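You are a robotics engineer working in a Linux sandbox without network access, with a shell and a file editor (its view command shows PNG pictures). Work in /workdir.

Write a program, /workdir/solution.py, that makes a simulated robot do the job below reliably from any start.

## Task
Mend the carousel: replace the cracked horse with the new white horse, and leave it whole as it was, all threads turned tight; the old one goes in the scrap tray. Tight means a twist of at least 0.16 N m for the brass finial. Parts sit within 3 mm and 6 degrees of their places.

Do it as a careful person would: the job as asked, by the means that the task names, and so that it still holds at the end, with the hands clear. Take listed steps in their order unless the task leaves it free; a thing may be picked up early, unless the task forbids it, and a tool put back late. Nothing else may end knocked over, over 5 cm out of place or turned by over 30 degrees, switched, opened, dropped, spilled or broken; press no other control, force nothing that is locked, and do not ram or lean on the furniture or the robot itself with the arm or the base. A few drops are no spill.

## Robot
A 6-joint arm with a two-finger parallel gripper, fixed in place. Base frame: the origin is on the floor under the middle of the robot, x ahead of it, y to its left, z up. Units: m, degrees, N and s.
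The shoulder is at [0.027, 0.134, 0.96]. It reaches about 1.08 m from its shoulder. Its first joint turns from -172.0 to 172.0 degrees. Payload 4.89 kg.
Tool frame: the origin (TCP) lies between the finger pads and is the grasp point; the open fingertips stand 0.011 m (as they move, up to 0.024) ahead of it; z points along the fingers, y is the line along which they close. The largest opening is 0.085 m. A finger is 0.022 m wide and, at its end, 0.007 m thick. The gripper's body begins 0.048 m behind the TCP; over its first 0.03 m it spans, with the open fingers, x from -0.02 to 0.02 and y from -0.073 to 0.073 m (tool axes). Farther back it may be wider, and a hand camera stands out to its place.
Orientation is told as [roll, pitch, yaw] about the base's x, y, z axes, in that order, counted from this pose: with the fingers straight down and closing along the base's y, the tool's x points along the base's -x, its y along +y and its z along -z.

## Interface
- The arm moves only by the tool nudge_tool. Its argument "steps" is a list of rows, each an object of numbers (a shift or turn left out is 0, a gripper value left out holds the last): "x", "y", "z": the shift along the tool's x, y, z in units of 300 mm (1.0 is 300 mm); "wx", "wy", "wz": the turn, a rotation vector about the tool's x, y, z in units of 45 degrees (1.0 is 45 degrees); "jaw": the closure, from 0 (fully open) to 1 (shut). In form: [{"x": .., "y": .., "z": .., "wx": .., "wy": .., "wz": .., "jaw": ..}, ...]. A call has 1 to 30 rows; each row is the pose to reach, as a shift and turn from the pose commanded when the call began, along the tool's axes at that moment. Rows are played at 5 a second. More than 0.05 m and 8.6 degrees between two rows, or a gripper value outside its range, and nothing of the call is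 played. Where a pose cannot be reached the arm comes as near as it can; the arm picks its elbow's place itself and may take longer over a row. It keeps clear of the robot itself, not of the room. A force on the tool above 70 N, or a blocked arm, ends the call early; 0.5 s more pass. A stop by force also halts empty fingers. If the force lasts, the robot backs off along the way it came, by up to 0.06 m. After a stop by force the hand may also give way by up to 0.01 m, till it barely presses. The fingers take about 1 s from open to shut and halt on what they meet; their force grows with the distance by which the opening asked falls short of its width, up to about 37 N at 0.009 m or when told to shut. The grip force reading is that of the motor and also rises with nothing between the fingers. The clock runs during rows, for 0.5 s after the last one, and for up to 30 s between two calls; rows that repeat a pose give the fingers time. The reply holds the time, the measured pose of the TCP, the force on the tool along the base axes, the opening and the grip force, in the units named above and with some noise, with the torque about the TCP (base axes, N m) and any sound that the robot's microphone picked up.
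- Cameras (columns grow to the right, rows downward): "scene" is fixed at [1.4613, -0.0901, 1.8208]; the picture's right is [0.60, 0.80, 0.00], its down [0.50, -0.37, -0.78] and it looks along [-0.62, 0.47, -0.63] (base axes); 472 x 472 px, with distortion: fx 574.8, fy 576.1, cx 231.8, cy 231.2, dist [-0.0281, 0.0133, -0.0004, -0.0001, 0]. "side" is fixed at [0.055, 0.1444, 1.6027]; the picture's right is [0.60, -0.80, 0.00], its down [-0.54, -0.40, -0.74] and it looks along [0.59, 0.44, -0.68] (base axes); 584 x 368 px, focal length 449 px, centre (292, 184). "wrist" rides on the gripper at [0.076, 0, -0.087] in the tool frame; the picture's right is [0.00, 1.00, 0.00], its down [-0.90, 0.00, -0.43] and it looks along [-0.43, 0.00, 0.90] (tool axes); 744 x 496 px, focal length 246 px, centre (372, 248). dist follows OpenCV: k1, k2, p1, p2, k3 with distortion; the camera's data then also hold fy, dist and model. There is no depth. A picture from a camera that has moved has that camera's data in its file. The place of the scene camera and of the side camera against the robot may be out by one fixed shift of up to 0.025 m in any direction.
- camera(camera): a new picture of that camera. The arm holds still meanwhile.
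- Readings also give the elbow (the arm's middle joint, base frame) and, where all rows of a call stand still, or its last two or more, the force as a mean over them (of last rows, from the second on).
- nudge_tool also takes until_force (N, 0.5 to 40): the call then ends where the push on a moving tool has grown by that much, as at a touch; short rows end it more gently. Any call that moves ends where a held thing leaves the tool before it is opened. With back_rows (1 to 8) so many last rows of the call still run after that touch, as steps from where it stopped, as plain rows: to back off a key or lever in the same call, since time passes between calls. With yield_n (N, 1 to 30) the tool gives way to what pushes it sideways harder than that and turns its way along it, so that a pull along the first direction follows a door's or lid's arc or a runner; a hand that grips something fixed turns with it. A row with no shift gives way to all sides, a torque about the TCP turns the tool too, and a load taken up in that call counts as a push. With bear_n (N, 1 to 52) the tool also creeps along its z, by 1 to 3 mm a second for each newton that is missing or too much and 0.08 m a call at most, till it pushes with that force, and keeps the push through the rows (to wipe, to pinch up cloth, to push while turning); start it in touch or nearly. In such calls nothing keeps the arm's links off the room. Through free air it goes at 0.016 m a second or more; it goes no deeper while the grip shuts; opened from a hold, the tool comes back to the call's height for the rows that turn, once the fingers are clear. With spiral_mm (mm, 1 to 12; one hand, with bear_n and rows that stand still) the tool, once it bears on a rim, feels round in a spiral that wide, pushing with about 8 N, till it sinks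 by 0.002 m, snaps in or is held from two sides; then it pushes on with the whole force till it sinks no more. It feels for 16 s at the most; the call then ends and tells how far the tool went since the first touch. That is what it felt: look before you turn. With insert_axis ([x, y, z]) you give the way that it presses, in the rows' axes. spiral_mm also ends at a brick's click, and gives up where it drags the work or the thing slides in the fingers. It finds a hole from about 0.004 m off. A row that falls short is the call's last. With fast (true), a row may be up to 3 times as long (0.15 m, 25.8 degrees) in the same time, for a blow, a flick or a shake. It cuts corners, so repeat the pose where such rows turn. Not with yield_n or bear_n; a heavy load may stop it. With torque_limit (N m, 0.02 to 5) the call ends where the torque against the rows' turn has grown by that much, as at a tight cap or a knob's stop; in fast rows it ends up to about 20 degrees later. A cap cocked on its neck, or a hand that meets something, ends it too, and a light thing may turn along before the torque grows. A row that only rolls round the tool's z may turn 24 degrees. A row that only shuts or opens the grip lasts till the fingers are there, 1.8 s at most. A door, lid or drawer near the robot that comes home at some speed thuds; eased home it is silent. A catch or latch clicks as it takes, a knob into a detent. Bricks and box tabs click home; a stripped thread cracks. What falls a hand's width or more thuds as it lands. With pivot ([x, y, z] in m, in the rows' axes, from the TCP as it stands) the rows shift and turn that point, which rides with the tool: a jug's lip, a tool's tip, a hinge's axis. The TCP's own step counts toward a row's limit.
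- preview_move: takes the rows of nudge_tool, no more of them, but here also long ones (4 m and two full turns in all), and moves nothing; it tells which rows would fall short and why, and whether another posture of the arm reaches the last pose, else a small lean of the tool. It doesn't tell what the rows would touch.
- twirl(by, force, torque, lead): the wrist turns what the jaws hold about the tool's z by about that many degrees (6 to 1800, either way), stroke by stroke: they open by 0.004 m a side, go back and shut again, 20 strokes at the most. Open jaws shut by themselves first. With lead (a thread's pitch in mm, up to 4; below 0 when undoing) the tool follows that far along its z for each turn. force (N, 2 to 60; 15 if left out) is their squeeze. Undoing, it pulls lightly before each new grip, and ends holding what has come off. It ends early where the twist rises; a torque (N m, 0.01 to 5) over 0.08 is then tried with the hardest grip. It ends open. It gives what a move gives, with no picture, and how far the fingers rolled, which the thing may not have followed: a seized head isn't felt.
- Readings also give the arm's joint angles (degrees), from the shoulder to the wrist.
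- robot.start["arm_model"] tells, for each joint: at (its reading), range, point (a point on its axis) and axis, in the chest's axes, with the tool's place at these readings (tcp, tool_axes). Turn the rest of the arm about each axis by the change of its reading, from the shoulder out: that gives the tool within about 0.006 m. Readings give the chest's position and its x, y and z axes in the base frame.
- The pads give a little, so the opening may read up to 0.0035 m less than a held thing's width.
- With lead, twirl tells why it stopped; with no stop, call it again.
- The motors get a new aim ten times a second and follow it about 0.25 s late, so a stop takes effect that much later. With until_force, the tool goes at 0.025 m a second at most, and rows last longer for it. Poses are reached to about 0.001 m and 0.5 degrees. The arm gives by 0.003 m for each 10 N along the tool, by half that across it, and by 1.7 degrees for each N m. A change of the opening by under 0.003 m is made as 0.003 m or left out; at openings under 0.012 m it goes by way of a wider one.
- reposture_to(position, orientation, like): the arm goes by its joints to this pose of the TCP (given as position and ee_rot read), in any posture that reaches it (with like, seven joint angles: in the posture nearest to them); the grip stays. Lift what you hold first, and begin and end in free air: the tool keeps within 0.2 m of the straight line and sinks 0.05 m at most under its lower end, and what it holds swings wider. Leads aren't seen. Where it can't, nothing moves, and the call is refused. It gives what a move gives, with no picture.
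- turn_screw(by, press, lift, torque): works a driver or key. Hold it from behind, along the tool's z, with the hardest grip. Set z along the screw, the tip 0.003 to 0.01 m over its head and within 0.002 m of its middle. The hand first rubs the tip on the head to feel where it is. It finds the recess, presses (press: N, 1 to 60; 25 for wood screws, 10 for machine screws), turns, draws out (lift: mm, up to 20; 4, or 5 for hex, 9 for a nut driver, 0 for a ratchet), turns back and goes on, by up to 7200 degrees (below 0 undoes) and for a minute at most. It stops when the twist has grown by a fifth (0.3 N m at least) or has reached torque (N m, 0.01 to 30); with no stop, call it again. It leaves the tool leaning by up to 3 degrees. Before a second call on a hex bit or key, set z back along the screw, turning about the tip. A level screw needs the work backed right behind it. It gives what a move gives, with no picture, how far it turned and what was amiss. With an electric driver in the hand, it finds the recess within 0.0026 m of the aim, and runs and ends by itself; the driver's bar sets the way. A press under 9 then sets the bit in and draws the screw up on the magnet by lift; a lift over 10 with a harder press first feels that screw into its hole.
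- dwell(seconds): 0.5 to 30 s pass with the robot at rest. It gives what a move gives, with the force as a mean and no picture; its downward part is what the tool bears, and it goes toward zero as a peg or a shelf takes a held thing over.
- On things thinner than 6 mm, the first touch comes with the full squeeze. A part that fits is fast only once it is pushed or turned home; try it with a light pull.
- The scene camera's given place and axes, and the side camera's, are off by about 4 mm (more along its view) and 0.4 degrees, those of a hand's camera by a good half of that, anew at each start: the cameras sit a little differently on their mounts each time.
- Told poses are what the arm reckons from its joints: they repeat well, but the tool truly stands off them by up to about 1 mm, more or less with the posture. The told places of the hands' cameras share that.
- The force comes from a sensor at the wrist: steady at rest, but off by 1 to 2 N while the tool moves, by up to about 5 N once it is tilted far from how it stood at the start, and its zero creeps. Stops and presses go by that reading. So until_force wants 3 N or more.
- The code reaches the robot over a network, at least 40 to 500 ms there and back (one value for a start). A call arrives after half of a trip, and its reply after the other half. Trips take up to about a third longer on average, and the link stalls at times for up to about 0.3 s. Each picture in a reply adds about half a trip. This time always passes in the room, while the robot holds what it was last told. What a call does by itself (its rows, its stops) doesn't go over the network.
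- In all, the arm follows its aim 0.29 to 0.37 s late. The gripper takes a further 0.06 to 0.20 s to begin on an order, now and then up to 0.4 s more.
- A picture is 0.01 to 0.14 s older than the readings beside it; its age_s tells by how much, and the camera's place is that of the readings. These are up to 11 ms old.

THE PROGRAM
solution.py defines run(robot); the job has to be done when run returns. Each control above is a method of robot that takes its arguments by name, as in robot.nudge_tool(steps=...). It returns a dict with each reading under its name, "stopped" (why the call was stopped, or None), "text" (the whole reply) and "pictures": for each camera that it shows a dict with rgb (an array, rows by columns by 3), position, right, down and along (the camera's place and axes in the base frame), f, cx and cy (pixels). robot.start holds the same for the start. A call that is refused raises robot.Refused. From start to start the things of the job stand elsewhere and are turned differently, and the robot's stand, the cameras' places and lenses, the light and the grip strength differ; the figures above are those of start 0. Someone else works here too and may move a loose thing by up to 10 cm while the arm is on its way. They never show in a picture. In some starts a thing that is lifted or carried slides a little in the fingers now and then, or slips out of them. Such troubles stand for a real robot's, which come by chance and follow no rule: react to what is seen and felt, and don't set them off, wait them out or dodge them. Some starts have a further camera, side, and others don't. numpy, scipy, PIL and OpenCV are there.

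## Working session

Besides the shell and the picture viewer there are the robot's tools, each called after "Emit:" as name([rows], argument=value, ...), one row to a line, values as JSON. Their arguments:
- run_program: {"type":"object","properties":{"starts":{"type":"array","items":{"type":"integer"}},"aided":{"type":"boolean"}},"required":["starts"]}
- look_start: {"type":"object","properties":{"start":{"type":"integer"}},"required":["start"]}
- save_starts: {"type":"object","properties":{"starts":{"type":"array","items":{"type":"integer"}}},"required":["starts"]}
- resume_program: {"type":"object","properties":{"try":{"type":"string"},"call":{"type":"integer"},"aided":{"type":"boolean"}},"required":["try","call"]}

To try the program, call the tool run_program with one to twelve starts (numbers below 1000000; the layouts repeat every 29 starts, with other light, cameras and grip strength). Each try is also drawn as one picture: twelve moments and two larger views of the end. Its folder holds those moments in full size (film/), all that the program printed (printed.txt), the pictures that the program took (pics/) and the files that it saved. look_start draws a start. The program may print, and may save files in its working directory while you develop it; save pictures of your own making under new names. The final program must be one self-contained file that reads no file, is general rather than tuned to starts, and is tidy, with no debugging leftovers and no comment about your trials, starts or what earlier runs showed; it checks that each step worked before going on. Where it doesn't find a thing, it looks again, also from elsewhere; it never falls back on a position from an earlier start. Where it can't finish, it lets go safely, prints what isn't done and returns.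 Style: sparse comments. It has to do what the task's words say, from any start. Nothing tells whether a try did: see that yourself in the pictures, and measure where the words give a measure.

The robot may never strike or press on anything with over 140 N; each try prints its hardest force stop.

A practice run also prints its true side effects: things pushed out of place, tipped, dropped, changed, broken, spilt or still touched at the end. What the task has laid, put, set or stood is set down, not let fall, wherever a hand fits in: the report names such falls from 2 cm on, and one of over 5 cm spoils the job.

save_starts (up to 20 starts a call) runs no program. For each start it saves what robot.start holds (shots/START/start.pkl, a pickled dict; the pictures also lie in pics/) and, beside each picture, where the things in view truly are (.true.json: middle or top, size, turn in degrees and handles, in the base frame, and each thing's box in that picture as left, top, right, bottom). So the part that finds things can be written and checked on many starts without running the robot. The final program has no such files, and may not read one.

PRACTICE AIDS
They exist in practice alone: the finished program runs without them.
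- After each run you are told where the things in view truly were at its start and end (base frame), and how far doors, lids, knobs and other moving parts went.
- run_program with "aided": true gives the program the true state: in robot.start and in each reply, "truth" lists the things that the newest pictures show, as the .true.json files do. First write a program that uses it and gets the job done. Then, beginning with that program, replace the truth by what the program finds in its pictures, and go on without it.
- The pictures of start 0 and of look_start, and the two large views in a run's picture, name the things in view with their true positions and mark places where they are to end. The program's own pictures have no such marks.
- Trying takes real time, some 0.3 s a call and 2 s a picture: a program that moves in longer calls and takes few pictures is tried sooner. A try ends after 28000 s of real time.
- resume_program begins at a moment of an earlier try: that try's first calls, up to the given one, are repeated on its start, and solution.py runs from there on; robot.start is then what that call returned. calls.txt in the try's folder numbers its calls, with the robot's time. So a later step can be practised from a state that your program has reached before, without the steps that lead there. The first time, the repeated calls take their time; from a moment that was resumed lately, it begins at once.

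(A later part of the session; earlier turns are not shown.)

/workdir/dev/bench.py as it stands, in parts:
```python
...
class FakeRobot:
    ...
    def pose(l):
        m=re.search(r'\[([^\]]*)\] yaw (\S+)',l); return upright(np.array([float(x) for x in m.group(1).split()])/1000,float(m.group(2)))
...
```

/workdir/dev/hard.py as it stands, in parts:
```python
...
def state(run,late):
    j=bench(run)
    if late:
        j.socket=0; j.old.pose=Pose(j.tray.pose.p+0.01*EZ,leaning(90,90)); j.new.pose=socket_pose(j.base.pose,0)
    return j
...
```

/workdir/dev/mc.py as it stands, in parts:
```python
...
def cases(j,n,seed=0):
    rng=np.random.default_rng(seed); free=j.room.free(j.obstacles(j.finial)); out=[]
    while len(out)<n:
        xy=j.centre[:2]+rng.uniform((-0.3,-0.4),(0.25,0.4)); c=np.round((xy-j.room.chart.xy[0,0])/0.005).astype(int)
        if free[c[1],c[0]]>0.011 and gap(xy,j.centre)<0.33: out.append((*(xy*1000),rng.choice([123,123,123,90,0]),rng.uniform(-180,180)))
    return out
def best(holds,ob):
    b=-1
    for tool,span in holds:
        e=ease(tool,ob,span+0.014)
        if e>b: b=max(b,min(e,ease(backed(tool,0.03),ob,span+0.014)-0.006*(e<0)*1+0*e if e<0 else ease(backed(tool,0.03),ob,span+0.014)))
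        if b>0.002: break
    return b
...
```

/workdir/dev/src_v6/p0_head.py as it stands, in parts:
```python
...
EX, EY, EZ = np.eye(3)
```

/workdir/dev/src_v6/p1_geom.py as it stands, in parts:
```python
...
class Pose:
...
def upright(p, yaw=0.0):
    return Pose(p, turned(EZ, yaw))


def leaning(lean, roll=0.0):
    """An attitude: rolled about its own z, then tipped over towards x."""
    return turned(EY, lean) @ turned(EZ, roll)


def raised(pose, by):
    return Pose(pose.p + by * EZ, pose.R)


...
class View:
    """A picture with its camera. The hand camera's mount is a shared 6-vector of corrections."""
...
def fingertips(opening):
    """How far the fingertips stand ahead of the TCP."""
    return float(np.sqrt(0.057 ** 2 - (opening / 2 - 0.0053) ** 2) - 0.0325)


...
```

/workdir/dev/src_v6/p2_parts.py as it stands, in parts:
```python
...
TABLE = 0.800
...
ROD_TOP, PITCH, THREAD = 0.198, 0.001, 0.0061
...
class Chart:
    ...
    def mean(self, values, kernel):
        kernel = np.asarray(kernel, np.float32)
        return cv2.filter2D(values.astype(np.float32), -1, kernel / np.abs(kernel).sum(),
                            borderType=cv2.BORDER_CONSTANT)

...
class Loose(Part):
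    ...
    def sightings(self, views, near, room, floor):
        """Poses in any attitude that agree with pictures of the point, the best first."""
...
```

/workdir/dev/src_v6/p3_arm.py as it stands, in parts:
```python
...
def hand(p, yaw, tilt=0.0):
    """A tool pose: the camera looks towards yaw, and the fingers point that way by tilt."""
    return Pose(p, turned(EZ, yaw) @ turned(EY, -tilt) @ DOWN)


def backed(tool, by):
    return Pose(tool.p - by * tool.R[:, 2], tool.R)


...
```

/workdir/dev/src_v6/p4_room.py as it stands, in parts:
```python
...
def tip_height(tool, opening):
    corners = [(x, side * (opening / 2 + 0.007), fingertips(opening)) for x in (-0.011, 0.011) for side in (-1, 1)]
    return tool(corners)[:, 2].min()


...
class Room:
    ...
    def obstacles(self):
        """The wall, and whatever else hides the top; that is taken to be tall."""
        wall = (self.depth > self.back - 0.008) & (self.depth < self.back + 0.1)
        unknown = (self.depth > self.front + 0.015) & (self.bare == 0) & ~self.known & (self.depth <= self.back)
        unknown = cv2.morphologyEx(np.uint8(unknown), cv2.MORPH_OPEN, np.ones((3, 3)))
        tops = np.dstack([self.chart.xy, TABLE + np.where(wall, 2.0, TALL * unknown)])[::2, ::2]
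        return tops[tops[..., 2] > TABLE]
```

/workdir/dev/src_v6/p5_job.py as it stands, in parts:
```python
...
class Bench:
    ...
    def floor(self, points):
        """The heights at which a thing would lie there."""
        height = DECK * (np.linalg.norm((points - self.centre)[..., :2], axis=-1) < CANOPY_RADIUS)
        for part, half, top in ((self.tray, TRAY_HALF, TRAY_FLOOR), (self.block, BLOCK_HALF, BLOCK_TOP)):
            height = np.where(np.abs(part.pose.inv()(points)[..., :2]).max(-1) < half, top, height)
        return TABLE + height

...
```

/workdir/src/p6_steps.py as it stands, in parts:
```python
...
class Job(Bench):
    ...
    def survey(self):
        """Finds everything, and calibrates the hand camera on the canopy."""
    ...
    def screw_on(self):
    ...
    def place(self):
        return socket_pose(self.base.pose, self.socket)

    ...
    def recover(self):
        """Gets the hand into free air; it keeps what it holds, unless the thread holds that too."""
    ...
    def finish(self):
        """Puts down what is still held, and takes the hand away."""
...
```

```bash
cd /workdir; ls runs | tail -8; ls runs/045* | head -30; ls dev; cat dev/wall.py; cat dev/mc.py
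```

```text
046_start4028
046_start4034
046_start4038
046_start4040
046_start4045
046_start4046
046_start4047
046_start4048
runs/045_start4012:
calls.txt
film
film.png
pics
printed.txt
solution.py

runs/045_start4013:
calls.txt
film
film.png
pics
printed.txt
solution.py

runs/045_start4014:
calls.txt
film
film.png
pics
printed.txt
solution.py

runs/045_start4015:
calls.txt
film
film.png
pics
printed.txt
D.json
askew.py
base.py
bench.py
block_test.py
build.sh
calib_test.py
cam.py
collect.py
data.py
drops.py
e1.py
e2.py
e3.py
e4.py
e5.py
e6.py
e7.py
e8.py
ed.py
edge.py
ev.sh
final_032.py
final_039.py
final_044.py
find.py
four_test.py
h52.py
h52b.py
hard.py
hard2.py
hook.py
horse.py
inhand.py
inhand2.py
inhand3.py
inject.py
jumps.py
lib.py
lint.py
m1.png
m2.png
m3.png
m3.py
margins.py
mc.py
mkplan.sh
models.py
mont.py
mount0.npy
moves.py
near.py
o.png
o1.txt
o2.txt
only_survey.py
p2.tmp
plan.py
probe_end.py
probe_state.py
probe_tight.py
reach.py
rect.py
shape.py
shape2.py
shove.py
show.py
src_v1
src_v2
src_v3
src_v4
src_v5
src_v6
st.py
st.sh
strip.py
summ.py
t1.py
t10.py
t11.py
t12.py
t13.py
t14.py
t15.py
t16.py
t17.py
t18.py
t2.py
t3.py
t4.py
t5.py
t6.py
t7.py
t8.py
t9.py
t_tilt.py
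track.py
wall.py
from dev.strip import *
class FakeRobot:
    start=dict(width=0.085,position=[0.4167,0.2269,1.2577],ee_rot=[0,0,0],stopped=None)
def job(run,centre,yaw,tray,block,socket=3):
    j=Job(FakeRobot()); N=names(run)[1:6]; V=[View(pic(run,n)[0],0.045 if k else 0.085) for k,n in enumerate(N)]
    j.centre=at_height(centre,TABLE); j.canopy.pose=upright(j.centre+CANOPY_SEAT*EZ,yaw); j.base.pose=upright(j.centre,yaw)
    j.tray.pose=upright(at_height(tray,TABLE)); j.block.pose=upright(at_height(block,TABLE),block[2])
    j.room=Room(V[2:],j.centre); j.room.see(*V[:2])
    for point, radius in ((j.centre, 0.13), (j.tray.pose.p, 0.15), (j.block.pose.p, 0.1)): j.room.explain(point, radius)
    j.socket=socket; j.old.pose=Pose(j.tray.pose.p+0.01*EZ,leaning(90,90)); j.new.pose=j.place()
    return j
def fin(j,x,y,lean,course):
    j.finial.pose=j.finial.resting(np.array([x/1000,y/1000,TABLE]),turned(EZ,course)@leaning(lean))
    p=j.finial.pose; p.p[:2]+=np.array([x,y])/1000-p(0.015*EZ)[:2]; return p
if __name__=='__main__':
    run='046_start4046'; j=job(run,(0.424,0.555),14,(0.205,0.565),(0.59,0.492,2))
    print(j.room.facing,j.room.front,j.room.back)
    V=[View(pic(run,n)[0],0.045) for n in ('291','293','295')]
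    j.finial.pose=upright((0.332,0.799,0.8))
    f=j.finial.sightings(V,np.array([0.332,0.799,0.81]),j.room,j.floor)[0]; print(ps(f),f.course)
    j.finial.pose=p=f; ob=j.obstacles(j.finial); best=[]
    for askew in j.finial.askews:
        for k,(tool,span) in enumerate(j.finial.holds(p,askew,j.floor)):
            b=arm_balls(tool,span+0.014); cl=[clearance(b[i:i+1],ob) for i in range(len(b))]
            best.append((round(1000*min(ease(backed(tool,by),ob,span+0.014) for by in (0,0.03))),askew,k,'spare %.0f'%(1000*spare(tool)),'table %.0f'%(1000*((b[4:,2]-b[4:,3]).min()-TABLE)),'ball',int(np.argmin(cl)),round(1000*min(cl)),np.round(tool.R[:,2],2)))
    [print('   ',b) for b in sorted(best,key=lambda b:-b[0])[:8]]
    im=np.full((660,900,3),255,np.uint8); T=lambda q:(int((q[0]+0.1)*1000),int((1.03-q[1])*1000))
    for q in ob[np.argsort(ob[:,2])]:
        h=min((q[2]-TABLE)/0.27,1); cv2.circle(im,T(q),3,(int(255*(1-h)),100,int(255*h)),-1)
    cv2.circle(im,T(p.p),12,(0,0,0),2); cv2.imwrite('/tmp/a.png',im)
from dev.hard import *
import time
from multiprocessing import Pool
RUNS=['038_start2001','036_start2002','036_start2004','036_start2006','038_start2008','038_start2010','038_start2013','031_start73','031_start75','038_start19','028_start80','036_start1997','038_start2000']
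def cases(j,n,seed=0):
    rng=np.random.default_rng(seed); free=j.room.free(j.obstacles(j.finial)); out=[]
    while len(out)<n:
        xy=j.centre[:2]+rng.uniform((-0.3,-0.4),(0.25,0.4)); c=np.round((xy-j.room.chart.xy[0,0])/0.005).astype(int)
        if free[c[1],c[0]]>0.011 and gap(xy,j.centre)<0.33: out.append((*(xy*1000),rng.choice([123,123,123,90,0]),rng.uniform(-180,180)))
    return out
def best(holds,ob):
    b=-1
    for tool,span in holds:
        e=ease(tool,ob,span+0.014)
        if e>b: b=max(b,min(e,ease(backed(tool,0.03),ob,span+0.014)-0.006*(e<0)*1+0*e if e<0 else ease(backed(tool,0.03),ob,span+0.014)))
        if b>0.002: break
    return b
def wide(part,p,floor,rolls=(0,),askews=(0,12,-12,25,-25,40,-40,55,-55,72,-72,90)):
    pinch=p(part.middle)
    for askew in askews:
        for roll in rolls:
            for side in (0,180):
                for tilt in (0,15,-15,30,-30,42,-42,55,-55):
                    tool=backed(hand(pinch,p.course+askew+side,tilt)@Pose(0*EZ,turned(EX,roll)),fingertips(part.width)-0.009)
                    yield raised(tool,max(floor(pinch)+0.002-tip_height(tool,part.width),0)),part.width
def one(run):
    j=state(run,True); part=j.finial; rows=[]
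    for c in cases(j,60):
        p=fin(j,*c); ob=j.obstacles(part)
        low=ob.copy(); low[(low[:,0]<j.tray.pose.p[0]-0.05)&(abs(low[:,2]-TABLE-TALL)<1e-6),2]=TABLE+0.1
        now=[h for a in part.askews for h in part.holds(p,a,j.floor)]
        r=[best(now,ob)]
        for H,o in ((now,low),(wide(part,p,j.floor),ob),(wide(part,p,j.floor,(0,15,-15)),ob),(wide(part,p,j.floor,(0,15,-15)),low)):
            r.append(r[0] if r[0]>0.002 else best(H,o))
        rows.append((c[0]-1000*j.centre[0],c[1]-1000*j.centre[1],1000*j.room.back-c[1],*r))
    return rows
if __name__=='__main__':
    with Pool(2) as P: A=np.array(sum(P.map(one,RUNS),[]))
    np.save('/tmp/mc.npy',A); r=np.hypot(A[:,0],A[:,1])
    for name,m in (('all',r>0),('r<110',r<110),('r 110-150',(r>=110)&(r<150)),('wall<40',A[:,2]<40),('wall 40-80',(A[:,2]>=40)&(A[:,2]<80)),('rest',(r>=150)&(A[:,2]>=80))):
        print(name.ljust(12),m.sum(),'stuck: now, low box, wide, wide+roll, all',(A[m,3:]<-0.006).mean(0).round(2))
```

```bash
cd /workdir; cat runs/045_start4017/printed.txt; sed -n 1,200p runs/045_start4017/calls.txt | cut -c1-170 | sed -n 95,150p
```

```text
Could not lay the cracked horse in the tray: stopped in row 6: the held thing left the tool; the commanded pose is now the measured one.
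Could not lay the cracked horse in the tray: the cracked horse is not found.
Could not put the canopy back: stopped in row 7: the held thing left the tool; the commanded pose is now the measured one.
Not done: lay the cracked horse in the tray.
95 175.2 s nudge_tool
96 175.4 s camera
97 178.5 s nudge_tool
98 178.7 s camera
99 180.2 s nudge_tool
100 182.4 s nudge_tool
101 184.0 s nudge_tool
102 185.8 s nudge_tool
103 186.1 s camera
104 188.2 s nudge_tool
105 190.1 s nudge_tool
106 192.8 s dwell
107 194.4 s nudge_tool
108 194.6 s camera
109 197.0 s nudge_tool
110 197.2 s camera
111 202.2 s nudge_tool
112 202.4 s camera
113 207.4 s nudge_tool
114 207.6 s camera
115 217.2 s nudge_tool
116 217.4 s camera
117 222.4 s nudge_tool
118 222.6 s camera
119 227.6 s nudge_tool
120 227.8 s camera
121 237.3 s nudge_tool
122 237.5 s camera
123 242.9 s nudge_tool
124 243.1 s camera
125 248.1 s nudge_tool
126 248.3 s camera
127 257.7 s nudge_tool
128 257.9 s camera
129 261.9 s nudge_tool
130 262.1 s camera
131 266.7 s nudge_tool
132 266.9 s camera
133 275.4 s nudge_tool
134 275.7 s camera
135 279.2 s nudge_tool
136 279.4 s camera
137 283.0 s nudge_tool
138 283.2 s camera
139 291.4 s nudge_tool
140 291.6 s camera
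141 295.6 s nudge_tool
142 295.8 s camera
143 300.2 s nudge_tool
144 300.4 s camera
145 309.8 s nudge_tool
146 310.0 s camera
147 314.0 s nudge_tool
148 314.2 s camera
149 318.4 s nudge_tool
150 318.6 s camera
```

View /workdir/runs/045_start4017/film.png

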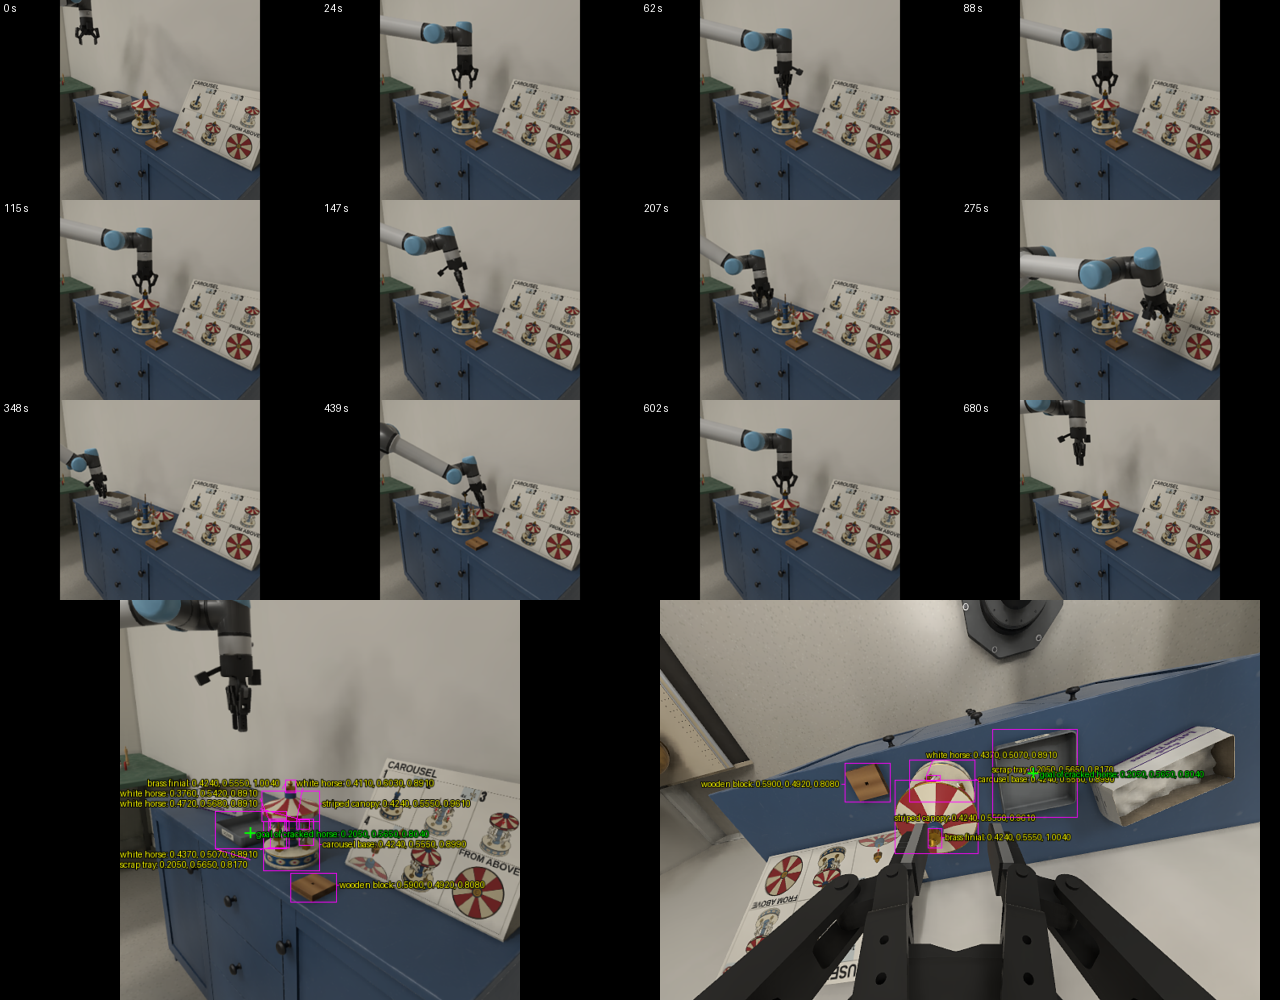

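```bash
cd /workdir; cat runs/046_start4046/printed.txt; python3 -m dev.wall
```

```text
Could not screw the finial tight: stopped in row 7: the held thing left the tool; the commanded pose is now the measured one.
Could not screw the finial tight: stopped in row 8: the held thing left the tool; the commanded pose is now the measured one.
Could not screw the finial tight: the finial lies where the fingers cannot get at it.
Not done: screw the finial tight.
89.49296569824219 0.43174417418143235 0.8494269617638025
[344.24 805.44 819.73] yaw -174.55 lean 125.38 sup 0.64 -146.42517946446597
    (-8, 0, 2, 'spare 139', 'table 19', 'ball', 16, -8, array([ 0.42,  0.28, -0.87]))
    (-8, 0, 3, 'spare 141', 'table 17', 'ball', 16, -8, array([ 0.56,  0.37, -0.74]))
    (-9, 0, 4, 'spare 18', 'table 20', 'ball', 6, -9, array([ 0.28,  0.19, -0.94]))
    (-11, 0, 0, 'spare 16', 'table 17', 'ball', 16, -11, array([ 0.54,  0.36, -0.77]))
    (-13, -55, 7, 'spare 59', 'table 19', 'ball', 6, -13, array([-0.47,  0.18, -0.87]))
    (-17, 0, 1, 'spare 11', 'table 14', 'ball', 15, -17, array([ 0.68,  0.45, -0.57]))
    (-17, -55, 8, 'spare 62', 'table 20', 'ball', 9, -17, array([-0.32,  0.12, -0.94]))
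    (-22, -25, 0, 'spare 44', 'table 17', 'ball', 6, -22, array([ 0.64,  0.1 , -0.77]))
```

View /workdir/runs/046_start4046/film.png

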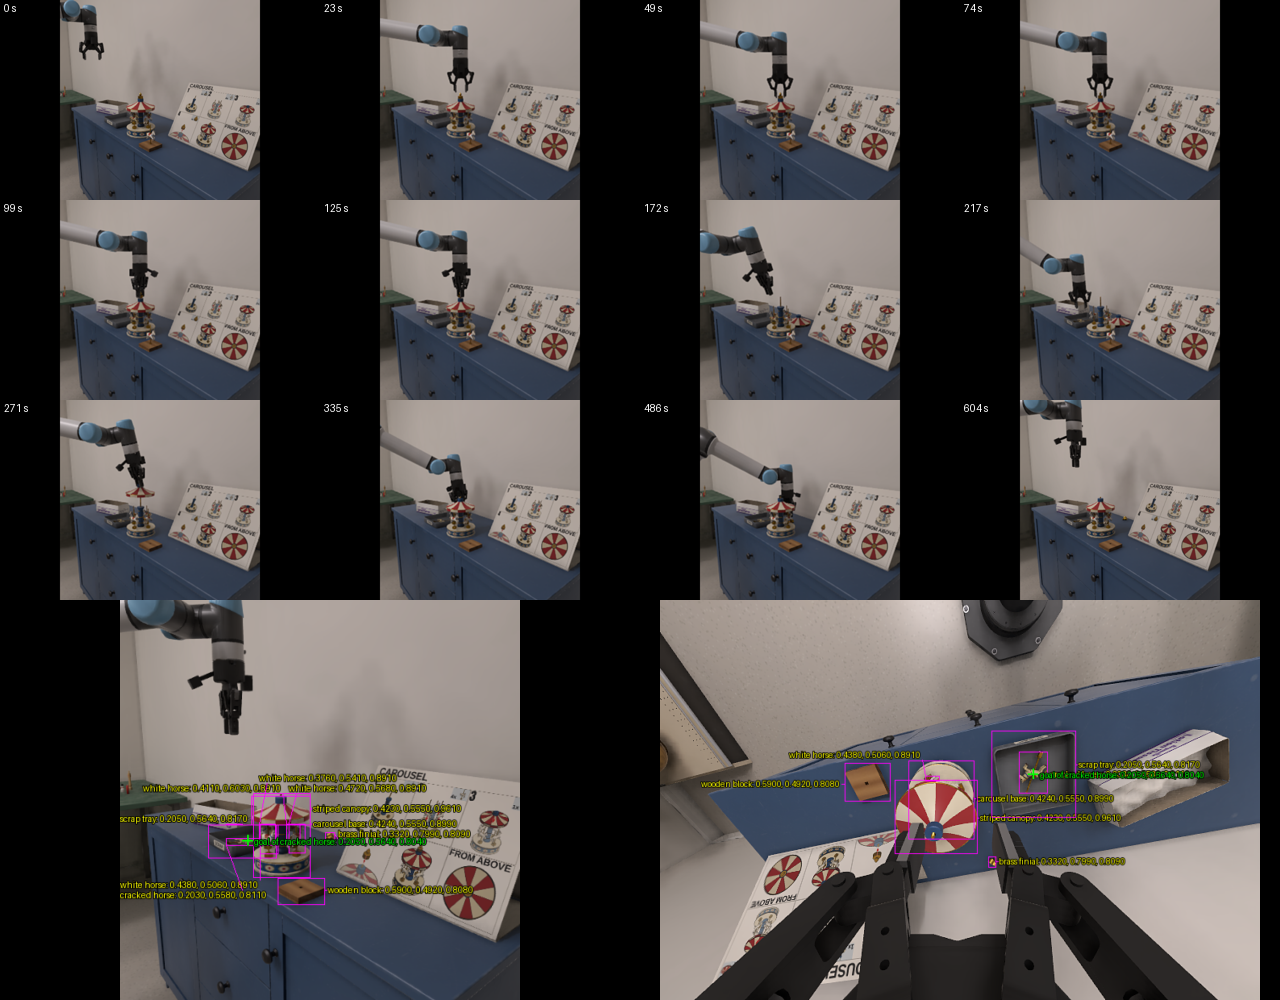

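```bash
cd /workdir; cat > dev/mc2.py <<'EOF'
from dev.mc import *
from dev import wall
NOW=((0, -40), (0, -55), (180, 30), (180, 42), (0, -20), (180, 0), (0, 0), (0, 30), (180, -20),(180, -40))
MORE=NOW+((180,15),(180,55),(0,-30),(0,-10),(0,15),(0,45),(180,-55))
A0=(0,25,-25,55,-55,90); A1=A0+(12,-12,40,-40,72,-72)
def fam(part,p,floor,pairs,askews):
    pinch=p(part.middle)
    for askew in askews:
        for side,tilt in pairs:
            tool=backed(hand(pinch,p.course+askew+side,tilt),fingertips(part.width)-0.009)
            yield raised(tool,max(floor(pinch)+0.002-tip_height(tool,part.width),0)),part.width
def one(run):
    j=state(run,True); part=j.finial; rows=[]
    for c in cases(j,60):
        p=fin(j,*c); ob=j.obstacles(part)
        r=[best(fam(part,p,j.floor,NOW,A0),ob)]
        for a,b in ((NOW,A1),(MORE,A0),(MORE,A1)):
            r.append(r[0] if r[0]>0.002 else best(fam(part,p,j.floor,a,b),ob))
        rows.append((c[0]-1000*j.centre[0],c[1]-1000*j.centre[1],1000*j.room.back-c[1],*r))
    return rows
if __name__=='__main__':
    run='046_start4046'; j=wall.job(run,(0.424,0.555),14,(0.205,0.565),(0.59,0.492,2))
    V=[View(wall.pic(run,n)[0],0.045) for n in ('291','293','295')]
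    j.finial.pose=upright((0.332,0.799,0.8))
    p=j.finial.pose=j.finial.sightings(V,np.array([0.332,0.799,0.81]),j.room,j.floor)[0]; ob=j.obstacles(j.finial)
    print([round(1000*best(fam(j.finial,p,j.floor,a,b),ob),1) for a,b in ((NOW,A0),(NOW,A1),(MORE,A0),(MORE,A1))])
    with Pool(2) as P: A=np.array(sum(P.map(one,RUNS),[]))
    r=np.hypot(A[:,0],A[:,1])
    for name,m in (('all',r>0),('r<110',r<110),('r 110-150',(r>=110)&(r<150)),('wall<40',A[:,2]<40),('wall 40-80',(A[:,2]>=40)&(A[:,2]<80)),('rest',(r>=150)&(A[:,2]>=80))):
        print(name.ljust(12),m.sum(),'stuck: now, askews, tilts, both',(A[m,3:]<-0.006).mean(0).round(2),' tight',(A[m,3:]<0.002).mean(0).round(2))
EOF
time python3 -m dev.mc2
```

```text
[np.float64(-7.6), np.float64(-7.1), np.float64(1.4), np.float64(1.4)]
all          780 stuck: now, askews, tilts, both [0.26 0.23 0.22 0.19]  tight [0.36 0.33 0.33 0.31]
r<110        113 stuck: now, askews, tilts, both [0.23 0.19 0.22 0.15]  tight [0.42 0.37 0.4  0.36]
r 110-150    154 stuck: now, askews, tilts, both [0.21 0.16 0.17 0.15]  tight [0.35 0.32 0.33 0.31]
wall<40      78 stuck: now, askews, tilts, both [0.72 0.71 0.69 0.65]  tight [0.87 0.86 0.85 0.82]
wall 40-80   100 stuck: now, askews, tilts, both [0.42 0.39 0.32 0.3 ]  tight [0.53 0.48 0.45 0.41]
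rest         341 stuck: now, askews, tilts, both [0.14 0.13 0.12 0.1 ]  tight [0.19 0.17 0.17 0.15]
real	1m18.088s
user	2m27.958s
sys	0m0.183s
```

```bash
cd /workdir; cat > /tmp/e.py <<'EOF'
from dev.ed import sub
sub(5,"""    for side, tilt in ((0, -40), (0, -55), (180, 30), (180, 42), (0, -20), (180, 0), (0, 0), (0, 30), (180, -20),
                       (180, -40)):
""","""    for side, tilt in ((0, -40), (0, -55), (180, 30), (180, 42), (0, -20), (180, 0), (0, 0), (0, 30), (180, -20),
                       (180, -40), (0, -30), (180, 15), (0, -10), (0, 15), (0, 45), (180, -55)):
""")
sub(5,"""    footprint, doubt, trust, askews = 0.03, 0.0025, 0.63, (0, 25, -25, 55, -55, 90)
""","""    footprint, doubt, trust = 0.03, 0.0025, 0.63
    askews = 0, 25, -25, 12, -12, 55, -55, 40, -40, 90, 72, -72
""")
EOF
PYTHONPATH=. python3 /tmp/e.py; cat dev/mkplan.sh; cat dev/inject.py; cat dev/build.sh; dev/build.sh dev/hook.py
```

```text
#!/bin/bash
# usage: mkplan.sh seed "python dict expr using r(a,b)"
cat > /workdir/dev/plan.py <<F

_run1 = run
def run(robot):
    _rng.seed(str(robot.start['position']) + str(robot.start['pictures']['scene']['position']) + '$1')
    r = _rng.randint
    _plan.update($2)
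    print('PLAN', _plan)
    _run1(robot)
F
/workdir/dev/build.sh dev/hook.py dev/inject.py dev/plan.py


# ======== dev: injected drops
import random as _random
_plan = {}      # part name -> list of row counts (None = no drop), one entry per lift
_left = [None, None]
_play = Arm.play
_rng = _random.Random()
def _play2(self, moves, opening=None, **options):
    job = _job[0]; who = _who()
    part = job.held if job else None
    free = part is not None and not (part is job.finial and job.threaded) and not any(k in who for k in ('roll', 'pull_test', 'jaws', 'regrip', 'release', 'grip.', 'touch', 'settle'))
    if part is None: _left[:] = None, None
    if free and _left[1] is not part:
        plan = _plan.get(part.name) or [None]
        _left[:] = plan.pop(0), part
    if free and _left[0] is not None:
        if _left[0] >= len(moves) - 1: _left[0] -= len(moves) - 1
        else:
            k = _left[0]; _left[0] = None
            scale = np.repeat([0.3, 45.0], 3)
            rows = [dict(zip(('x', 'y', 'z', 'wx', 'wy', 'wz'), (m / scale).tolist())) for m in moves[:k + 3]]
            for r in rows[k:]: r['jaw'] = 1 - (self.width + 0.005) / FULL_OPENING
            r = self.robot.nudge_tool(steps=rows); _calls[0] += 1
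            print('INJECT', part.name, 'row', k, 'of', len(moves), who, r['position'], r['text'].count('thud'))
            r = self.robot.nudge_tool(steps=[{'jaw': 1.0}])
            r['stopped'] = 'injected: the held thing left the tool'
            self.note(r); return True
    return _play(self, moves, opening, **options)
Arm.play = _play2
#!/bin/bash
# usage: build.sh [extra dev files...]; no args = final program
cd /workdir; cat src/p*.py "$@" > solution.py; python3 -m py_compile solution.py && wc -l solution.py
2062 solution.py
```

Emit:
run_program(starts=[4046])

```text
start 4046: the program ran to its end; ended at 435 s after 245 calls; force stops 0; side effects: none; picture: runs/047_start4046/film.png
truly, at the start (base frame, m): carousel base middle [0.424, 0.555, 0.899], turned 14.0 degrees; white horse middle [0.591, 0.492, 0.855], turned 2.0 degrees; white horse middle [0.472, 0.568, 0.891], turned 104.0 degrees; white horse middle [0.411, 0.603, 0.891], turned -166.0 degrees; white horse middle [0.376, 0.542, 0.891], turned -76.0 degrees; striped canopy middle [0.424, 0.555, 0.961], turned 14.0 degrees; brass finial middle [0.424, 0.555, 1.004], turned 14.0 degrees; cracked horse middle [0.437, 0.507, 0.891], turned 14.0 degrees; scrap tray top [0.205, 0.565, 0.804], turned 0.0 degrees; tissue box middle [-0.052, 0.629, 0.836], turned 18.0 degrees; scrap tray middle [0.205, 0.565, 0.817], turned 0.0 degrees
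truly, at the end (base frame, m): carousel base middle [0.424, 0.555, 0.899], turned 14.0 degrees; white horse middle [0.437, 0.506, 0.891], turned 15.0 degrees; white horse middle [0.472, 0.568, 0.891], turned 104.0 degrees; white horse middle [0.41, 0.603, 0.891], turned -166.0 degrees; white horse middle [0.375, 0.541, 0.891], turned -76.0 degrees; striped canopy middle [0.423, 0.555, 0.961], turned 14.0 degrees; brass finial middle [0.424, 0.555, 1.004], turned 87.0 degrees; cracked horse middle [0.202, 0.557, 0.811], turned -25.0 degrees; scrap tray top [0.205, 0.564, 0.804], turned 0.0 degrees; scrap tray middle [0.205, 0.564, 0.817], turned 0.0 degrees; wooden block middle [0.59, 0.492, 0.808], turned 2.0 degrees
truly, parts that move: top wrapping sideboard drawer slides from 0 (shut) to 308 (open) mm: 0 at the start, 0 to 0 on the way, 0 at the end; middle wrapping sideboard drawer slides from 0 (shut) to 308 (open) mm: 0 at the start, 0 to 0 on the way, 0 at the end
                                                                                                                                                                                                                                                                                                                                                                                                                                                                                                                                                                                                                                                                                                                                                                                                                                                                                                                                                                                                                                                                                                                                                                                                                                                                                                                                                                                                                                                               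                                                                                                                                                                                                                                                                                                                                                                                                                                                                                                                                                                                                                                                                                                                                                                                                                                                                                                                                                                                                                                                                                                                                   .
```

```bash
cd /workdir; tail -3 runs/046_start4046/calls.txt; cat > dev/res_wall.py <<'EOF'

def run(robot):
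    robot.start['pictures'] = robot.camera(camera='scene')['pictures']
    job = Job(robot)
    job.survey()
    job.base.pose = upright(job.centre, 14); job.socket = 3
    job.old.pose = Pose(job.tray.pose.p + 0.01 * EZ, leaning(90, 90)); job.new.pose = job.place()
    job.pulled = job.scrapped = True
    job.threaded, job.rise = False, THREAD
    job.finial.pose, job.finial.fallen = upright((0.33, 0.79, TABLE)), True
    for _ in range(4):
        try:
            job.screw_on(); print('DONE'); break
        except Trouble as trouble:
            print('TROUBLE', trouble); job.recover()
    job.finish()
EOF
dev/build.sh dev/hook.py dev/res_wall.py; sed -n 1,90p dev/hook.py
```

```text
254 597.9 s nudge_tool
255 599.4 s nudge_tool
256 603.5 s nudge_tool
2078 solution.py


# ======== dev hook
import pickle as _pickle, sys as _sys, time as _time
def _ps(p): return '%s yaw %.1f lean %.1f sup %.2f' % (np.round(p.p * 1000, 1), p.yaw, p.lean, getattr(p, 'support', -1))
_n = [0]; _truth = [None]; _calls = [0]
def _who():
    f = _sys._getframe(2); out = []
    while f:
        if f.f_code.co_name not in ('run', '<module>', '<lambda>', '<listcomp>', '<genexpr>') and not f.f_code.co_name.startswith('_') and f.f_globals is globals(): out.append(f.f_code.co_name)
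        f = f.f_back
    return '.'.join(n for n in out[::-1] if n not in ('follow', 'play', 'note'))
_note = Arm.note
def _note2(self, reply, aim=None):
    _note(self, reply, aim)
    r = reply
    if 'pictures' not in r or not r['pictures']:
        extra = [l for l in r['text'].split('\n') if not any(l.startswith(k) for k in ('time', 'position', 'ee_rot', 'force', 'mean force', 'torque', 'width', 'grasp_force', 'joint', 'elbow', 'chest', 'stopped'))]
        print('  #%d %.1f %s %s %s F%s T%.2f w%.4f g%.0f q6 %.0f %s %s' % (_calls[0], r['time'], _who(), r['position'], r['ee_rot'], r.get('mean force', r['force']), r['torque'][2], r['width'], r['grasp_force'], r['joint angles'][-1], (r['stopped'] or '').split(';')[0].replace('the force on the tool changed by as much as was asked', 'TOUCH'), extra or ''))
    _calls[0] += 1
Arm.note = _note2
_look = Arm.look
def _look2(self):
    if not hasattr(self, '_cam'):
        self._cam = self.robot.camera
        def cam(**k):
            r = self._cam(**k); _calls[0] += 1; _truth[0] = r.get('truth'); return r
        self.robot.camera = cam
    v = _look(self); r = self.reply; v.name = 'v%02d' % _n[0]; _n[0] += 1
    pic = dict(self.picture)
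    _pickle.dump(dict(pic=pic, truth=_truth[0], p=self.tool.p, R=self.tool.R, width=self.width, mount=self.mount.copy(), balance=self.balance.copy(), who=_who()), open(v.name + '.pkl', 'wb'))
    print('LOOK', v.name, '#%d' % (_calls[0] - 1), r['time'], _who(), r['position'], r['ee_rot'])
    return v
Arm.look = _look2
_KEY = {'canopy': 'striped canopy', 'carousel': 'carousel base', 'finial': 'brass finial', 'block': 'wooden block', 'tray': 'scrap tray', 'cracked horse': 'cracked horse', 'new horse': 'white horse'}
def _true(name, p):
    c = [t for t in _truth[0] or [] if t['name'] == _KEY[name]]
    if not c or p is None: return ''
    t = min(c, key=lambda t: gap(t.get('centre', t.get('top')), p.p))
    return ' TRUE %s yaw %s tilt %s z %s' % (t.get('centre', t.get('top')), t.get('yaw'), t.get('tilt'), t.get('foot_top_z'))
_spot = Part.spot
def _spot2(self, view, *a, **k):
    ok = _spot(self, view, *a, **k)
    print('SPOT', self.name, getattr(view, 'name', ''), _ps(self.pose) if ok else 'NOT FOUND', _true(self.name, self.pose)); return ok
Part.spot = _spot2
_inh = Loose.in_hand
def _inh2(self, view, guess, pinch):
    p = _inh(self, view, guess, pinch)
    print('HAND', self.name, _ps(p) if p else 'UNSEEN ' + _ps(guess), 'moved', np.round((p.p - guess.p) * 1000, 1) if p else None, _true(self.name, p or guess)); return p
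Loose.in_hand = _inh2
_match = Part.match
def _match2(self, view, guess, *a, **k):
    p = _match(self, view, guess, *a, **k)
    if ('horse' in self.name or 'regrip' in _who()) and p: print('MATCH', self.name, _ps(p), 'guess', _ps(guess), _true(self.name, guess))
    return p
Part.match = _match2
_survey = Job.survey
def _survey2(self):
    _survey(self)
    print('MOUNT', np.round(self.arm.mount[:3] * 1000, 2), np.round(np.degrees(self.arm.mount[3:]), 2), _ps(self.canopy.pose), 'facing', round(self.room.facing, 1), 'front', round(self.room.front, 3), 'back', round(self.room.back, 3))
Job.survey = _survey2
_job = [None]; _init = Job.__init__
def _init2(self, robot):
    _init(self, robot); _job[0] = self
Job.__init__ = _init2
_sightings = Loose.sightings
def _sightings2(self, views, near, room, floor):
    r = _sightings(self, views, near, room, floor)
    c = (0, 0, 0.015 if 'finial' in self.name else 0.0275 if 'canopy' in self.name else 0.0505)
    print('SIGHTINGS', self.name, [v.name for v in views], 'near', np.round(near * 1000), ' | '.join('%.2f %s lean %.0f course %.0f' % (p.support, np.round(p(c) * 1000), p.lean, p.course) for p in r[:2]), _true(self.name, Pose(r[0](c)) if r else Pose(near))); return r
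Loose.sightings = _sightings2
_lay = Bench.lay
def _lay2(self, goal):
    print('LAY', self.held.name, _ps(goal), 'course %.0f' % goal.course); _lay(self, goal)
Bench.lay = _lay2
_run = run
def run(robot):
    t0 = _time.process_time()
    try:
        _run(robot)
    finally:
        print('CPU %.0f' % (_time.process_time() - t0)); print(' ' * 2600 + '.')
_hl = horse_likeness
def horse_likeness(view, pose):
    r = _hl(view, pose)
    if 'take_new' in _who2() or 'in_socket' in _who2():
        print('LIKE', getattr(view, 'name', ''), 'yaw %.0f' % pose.yaw, '%.2f' % r, 'coat rgb', np.round(np.median(view.colours(pose(HORSE_COAT))[0], 0)))
    return r
def _who2():
    return _who()
```

Emit:
resume_program(try="046_start4046", call=256)

```text
start 4046: the program ran to its end; ended at 898 s after 130 calls; force stops 0; side effects: none; picture: runs/048_start4046/film.png
truly, at the start (base frame, m): carousel base middle [0.424, 0.555, 0.899], turned 14.0 degrees; white horse middle [0.591, 0.492, 0.855], turned 2.0 degrees; white horse middle [0.472, 0.568, 0.891], turned 104.0 degrees; white horse middle [0.411, 0.603, 0.891], turned -166.0 degrees; white horse middle [0.376, 0.542, 0.891], turned -76.0 degrees; striped canopy middle [0.424, 0.555, 0.961], turned 14.0 degrees; brass finial middle [0.424, 0.555, 1.004], turned 14.0 degrees; cracked horse middle [0.437, 0.507, 0.891], turned 14.0 degrees; scrap tray top [0.205, 0.565, 0.804], turned 0.0 degrees; tissue box middle [-0.052, 0.629, 0.836], turned 18.0 degrees; scrap tray middle [0.205, 0.565, 0.817], turned 0.0 degrees
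truly, at the end (base frame, m): carousel base middle [0.424, 0.555, 0.899], turned 14.0 degrees; white horse middle [0.438, 0.506, 0.891], turned 14.0 degrees; white horse middle [0.472, 0.568, 0.891], turned 104.0 degrees; white horse middle [0.411, 0.603, 0.891], turned -166.0 degrees; white horse middle [0.376, 0.541, 0.891], turned -76.0 degrees; striped canopy middle [0.423, 0.555, 0.961], turned 14.0 degrees; brass finial middle [0.424, 0.555, 1.004], turned 94.0 degrees; cracked horse middle [0.203, 0.558, 0.811], turned -24.0 degrees; scrap tray top [0.205, 0.564, 0.804], turned 0.0 degrees; scrap tray middle [0.205, 0.564, 0.817], turned 0.0 degrees; wooden block middle [0.59, 0.492, 0.808], turned 2.0 degrees
truly, parts that move: top wrapping sideboard drawer slides from 0 (shut) to 308 (open) mm: 0 at the start, 0 to 0 on the way, 0 at the end; middle wrapping sideboard drawer slides from 0 (shut) to 308 (open) mm: 0 at the start, 0 to 0 on the way, 0 at the end
_on.regrip.settle.go [0.4234, 0.5541, 1.0154] [0.2, 0.0, -155.0] F[0.8, 0.4, -0.1] T0.01 w0.0348 g0 q6 -160  
  #112 872.8 screw_on.regrip.settle.go [0.4234, 0.5541, 1.0154] [0.2, 0.0, -155.0] F[1.0, 0.5, -0.3] T0.01 w0.0348 g0 q6 -160  
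  #113 874.1 screw_on.regrip.jaws [0.4233, 0.5542, 1.0155] [0.2, 0.0, -155.0] F[0.45, 0.66, -0.14] T0.01 w0.0252 g13 q6 -160  
  #114 879.3 screw_on.roll [0.4235, 0.5542, 1.015] [-0.1, 0.1, 35.8] F[0.8, -0.7, 0.8] T-0.10 w0.0248 g12 q6 9 stopped in row 21: the torque grew by the amount asked 
  #115 880.6 screw_on.tighten.jaws [0.4235, 0.5542, 1.015] [-0.1, 0.1, 36.3] F[0.55, 0.46, 0.43] T-0.02 w0.0344 g0 q6 9  
  #116 881.5 screw_on.tighten.regrip.jaws [0.4235, 0.5542, 1.015] [-0.1, 0.1, 36.3] F[0.55, 0.62, 0.32] T-0.02 w0.0344 g0 q6 9  
  #117 883.1 screw_on.tighten.regrip.roll [0.4235, 0.5542, 1.015] [0.0, 0.2, 90.0] F[0.8, 0.2, 0.5] T-0.01 w0.0344 g0 q6 -45  
LOOK v27 #118 883.1 screw_on.tighten.regrip [0.4235, 0.5542, 1.015] [0.0, 0.2, 90.0]
MATCH canopy [423.5 554.4 933.4] yaw -15.5 lean 0.0 sup 0.87 guess [423.9 554.3 933.6] yaw -15.4 lean 0.0 sup 0.81 
  #119 884.4 screw_on.tighten.regrip.settle.go [0.4235, 0.5542, 1.0151] [0.0, 0.2, 90.0] F[0.6, 0.4, 0.2] T-0.01 w0.0344 g0 q6 -45  
  #120 885.5 screw_on.tighten.regrip.settle.go [0.4241, 0.5548, 1.014] [0.0, 0.2, 90.0] F[0.7, 0.3, 0.1] T-0.01 w0.0344 g0 q6 -45  
  #121 886.6 screw_on.tighten.regrip.settle.go [0.4235, 0.5539, 1.0142] [0.0, 0.2, 90.0] F[0.7, 0.7, 0.7] T0.00 w0.0344 g0 q6 -45  
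  #122 888.0 screw_on.tighten.regrip.jaws [0.424, 0.5537, 1.0143] [-0.4, -0.2, 90.0] F[1.23, 0.39, 0.26] T0.01 w0.0248 g34 q6 -45  
  #123 889.1 screw_on.tighten.roll [0.4241, 0.5541, 1.0143] [-0.1, -0.1, 86.0] F[0.6, 0.3, 0.3] T0.13 w0.0248 g34 q6 -41  
  #124 890.2 screw_on.tighten.roll [0.4241, 0.5541, 1.0142] [-0.1, -0.1, 82.2] F[0.4, 0.3, 0.3] T0.20 w0.0248 g34 q6 -37  
  #125 891.3 screw_on.tighten.roll [0.424, 0.5541, 1.0142] [-0.1, -0.1, 78.3] F[0.3, 0.3, 0.2] T0.19 w0.0248 g34 q6 -33  
  #126 892.4 screw_on.tighten.roll [0.424, 0.5541, 1.0142] [-0.1, -0.1, 74.5] F[0.4, 0.7, 0.3] T0.24 w0.0248 g33 q6 -30  
  #127 893.7 screw_on.release.jaws [0.424, 0.5541, 1.0142] [-0.1, -0.1, 74.0] F[0.77, 0.57, 0.3] T0.00 w0.0388 g0 q6 -29  
  #128 895.0 screw_on.release.go [0.4241, 0.5538, 1.0448] [-0.1, -0.1, 74.0] F[0.4, -0.3, 0.0] T-0.02 w0.0388 g0 q6 -29  
DONE
  #129 897.8 finish.travel.go [0.3577, 0.4534, 1.1702] [-0.1, -0.2, 76.3] F[0.06, 0.03, 0.03] T0.01 w0.0388 g0 q6 -34
```

```bash
cd /workdir; grep -E "SIGHT|LAY|TROUBLE|pick_up|lay\.|DONE" runs/048_start4046/printed.txt | cut -c1-200 | head -50
```

```text
SIGHTINGS finial ['v05', 'v06', 'v07'] near [330. 790. 810.] 0.57 [333. 799. 809.] lean 130 course -147 | 0.56 [333. 799. 809.] lean 130 course -147 
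  #17 671.9 screw_on.take_finial.stand.pick_up.travel.go [0.3145, 0.7873, 0.8497] [0.0, -42.0, 32.7] F[-1.0, 0.6, -0.4] T-0.10 w0.0392 g0 q6 29  
  #18 674.0 screw_on.take_finial.stand.pick_up.grip.touch [0.3311, 0.7982, 0.8267] [0.0, -42.0, 32.7] F[-0.8, 0.4, 0.2] T-0.07 w0.0392 g0 q6 28  
  #19 675.3 screw_on.take_finial.stand.pick_up.grip.jaws [0.3311, 0.7982, 0.8269] [0.0, -42.0, 32.7] F[-0.75, 0.39, 0.59] T-0.08 w0.0244 g34 q6 28  
  #20 676.6 screw_on.take_finial.stand.pick_up.go [0.331, 0.7982, 0.8392] [0.0, -42.0, 32.7] F[-0.9, 0.5, -0.9] T-0.10 w0.0244 g34 q6 28  
LAY finial [298.9 704.8 812.5] yaw 0.0 lean 90.0 sup -1.00 course -90
  #21 690.1 screw_on.take_finial.stand.lay.carry.go [0.299, 0.6986, 0.8532] [0.0, -2.4, 90.0] F[0.09, 0.6, -0.31] T-0.02 w0.0244 g34 q6 -30  
LOOK v08 #22 690.1 screw_on.take_finial.stand.lay.look [0.299, 0.6986, 0.8532] [0.0, -2.4, 90.0]
  #23 691.5 screw_on.take_finial.stand.lay.go [0.2989, 0.6985, 0.8416] [0.0, -2.4, 90.0] F[0.3, 0.3, 0.2] T0.01 w0.0244 g34 q6 -30  
  #24 693.9 screw_on.take_finial.stand.lay.touch [0.2991, 0.6986, 0.8298] [0.0, -2.4, 90.0] F[0.2, 0.2, 0.9] T0.00 w0.0244 g34 q6 -30 stopped in row 9: TOUCH 
  #25 695.0 screw_on.take_finial.stand.lay.release.jaws [0.2991, 0.6986, 0.8299] [0.0, -2.4, 90.0] F[0.54, 0.11, 0.67] T0.00 w0.0396 g0 q6 -30  
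  #26 696.5 screw_on.take_finial.stand.lay.release.go [0.2983, 0.6977, 0.8599] [0.0, -2.4, 90.0] F[0.4, 0.6, -1.0] T-0.03 w0.0396 g0 q6 -30  
SIGHTINGS finial ['v09', 'v10', 'v11'] near [299. 699. 810.] 0.78 [299. 687. 812.] lean 91 course -91 | 0.76 [299. 687. 813.] lean 91 course -91 
  #33 722.9 screw_on.take_finial.stand.pick_up.travel.go [0.299, 0.667, 0.8504] [0.0, 39.9, -90.8] F[0.7, 0.2, -0.1] T0.13 w0.0396 g0 q6 149  
  #34 725.2 screw_on.take_finial.stand.pick_up.grip.touch [0.2993, 0.687, 0.8276] [0.0, 39.8, -90.8] F[1.1, -0.6, 0.0] T0.13 w0.0396 g0 q6 150  
  #35 727.0 screw_on.take_finial.stand.pick_up.grip.jaws [0.2994, 0.687, 0.8277] [0.0, 39.8, -90.7] F[1.08, -0.39, 0.13] T0.13 w0.0244 g34 q6 150  
  #36 728.5 screw_on.take_finial.stand.pick_up.go [0.2993, 0.687, 0.8397] [0.0, 39.8, -90.8] F[0.6, -0.2, -1.1] T0.08 w0.0244 g34 q6 150  
LAY finial [446.7 716.9 806.9] yaw 90.8 lean 38.0 sup -1.00 course -50
  #37 733.5 screw_on.take_finial.stand.lay.carry.go [0.4451, 0.7193, 0.8524] [0.0, -12.8, -50.1] F[0.0, 0.4, -0.4] T-0.02 w0.0244 g34 q6 106  
LOOK v12 #38 733.5 screw_on.take_finial.stand.lay.look [0.4451, 0.7193, 0.8524] [0.0, -12.8, -50.1]
  #39 734.8 screw_on.take_finial.stand.lay.go [0.4451, 0.7194, 0.8421] [0.0, -12.8, -50.1] F[-0.1, 0.2, 0.1] T-0.01 w0.0244 g34 q6 106  
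  #40 737.4 screw_on.take_finial.stand.lay.touch [0.445, 0.7193, 0.8296] [0.0, -12.8, -50.1] F[-0.3, 0.7, 0.5] T0.00 w0.0244 g34 q6 106 stopped in row 9: TOUCH 
  #41 738.7 screw_on.take_finial.stand.lay.release.jaws [0.445, 0.7193, 0.8296] [0.0, -12.8, -50.1] F[-0.02, 0.32, 0.65] T0.00 w0.0388 g0 q6 106  
  #42 740.2 screw_on.take_finial.stand.lay.release.go [0.4407, 0.7238, 0.8586] [0.0, -12.8, -50.1] F[0.2, 0.1, -0.7] T-0.05 w0.0388 g0 q6 107  
SIGHTINGS finial ['v13', 'v14', 'v15'] near [449. 715. 810.] 0.69 [446. 717. 816.] lean 4 course -110 | 0.66 [446. 717. 816.] lean 5 course -112 
DONE
```

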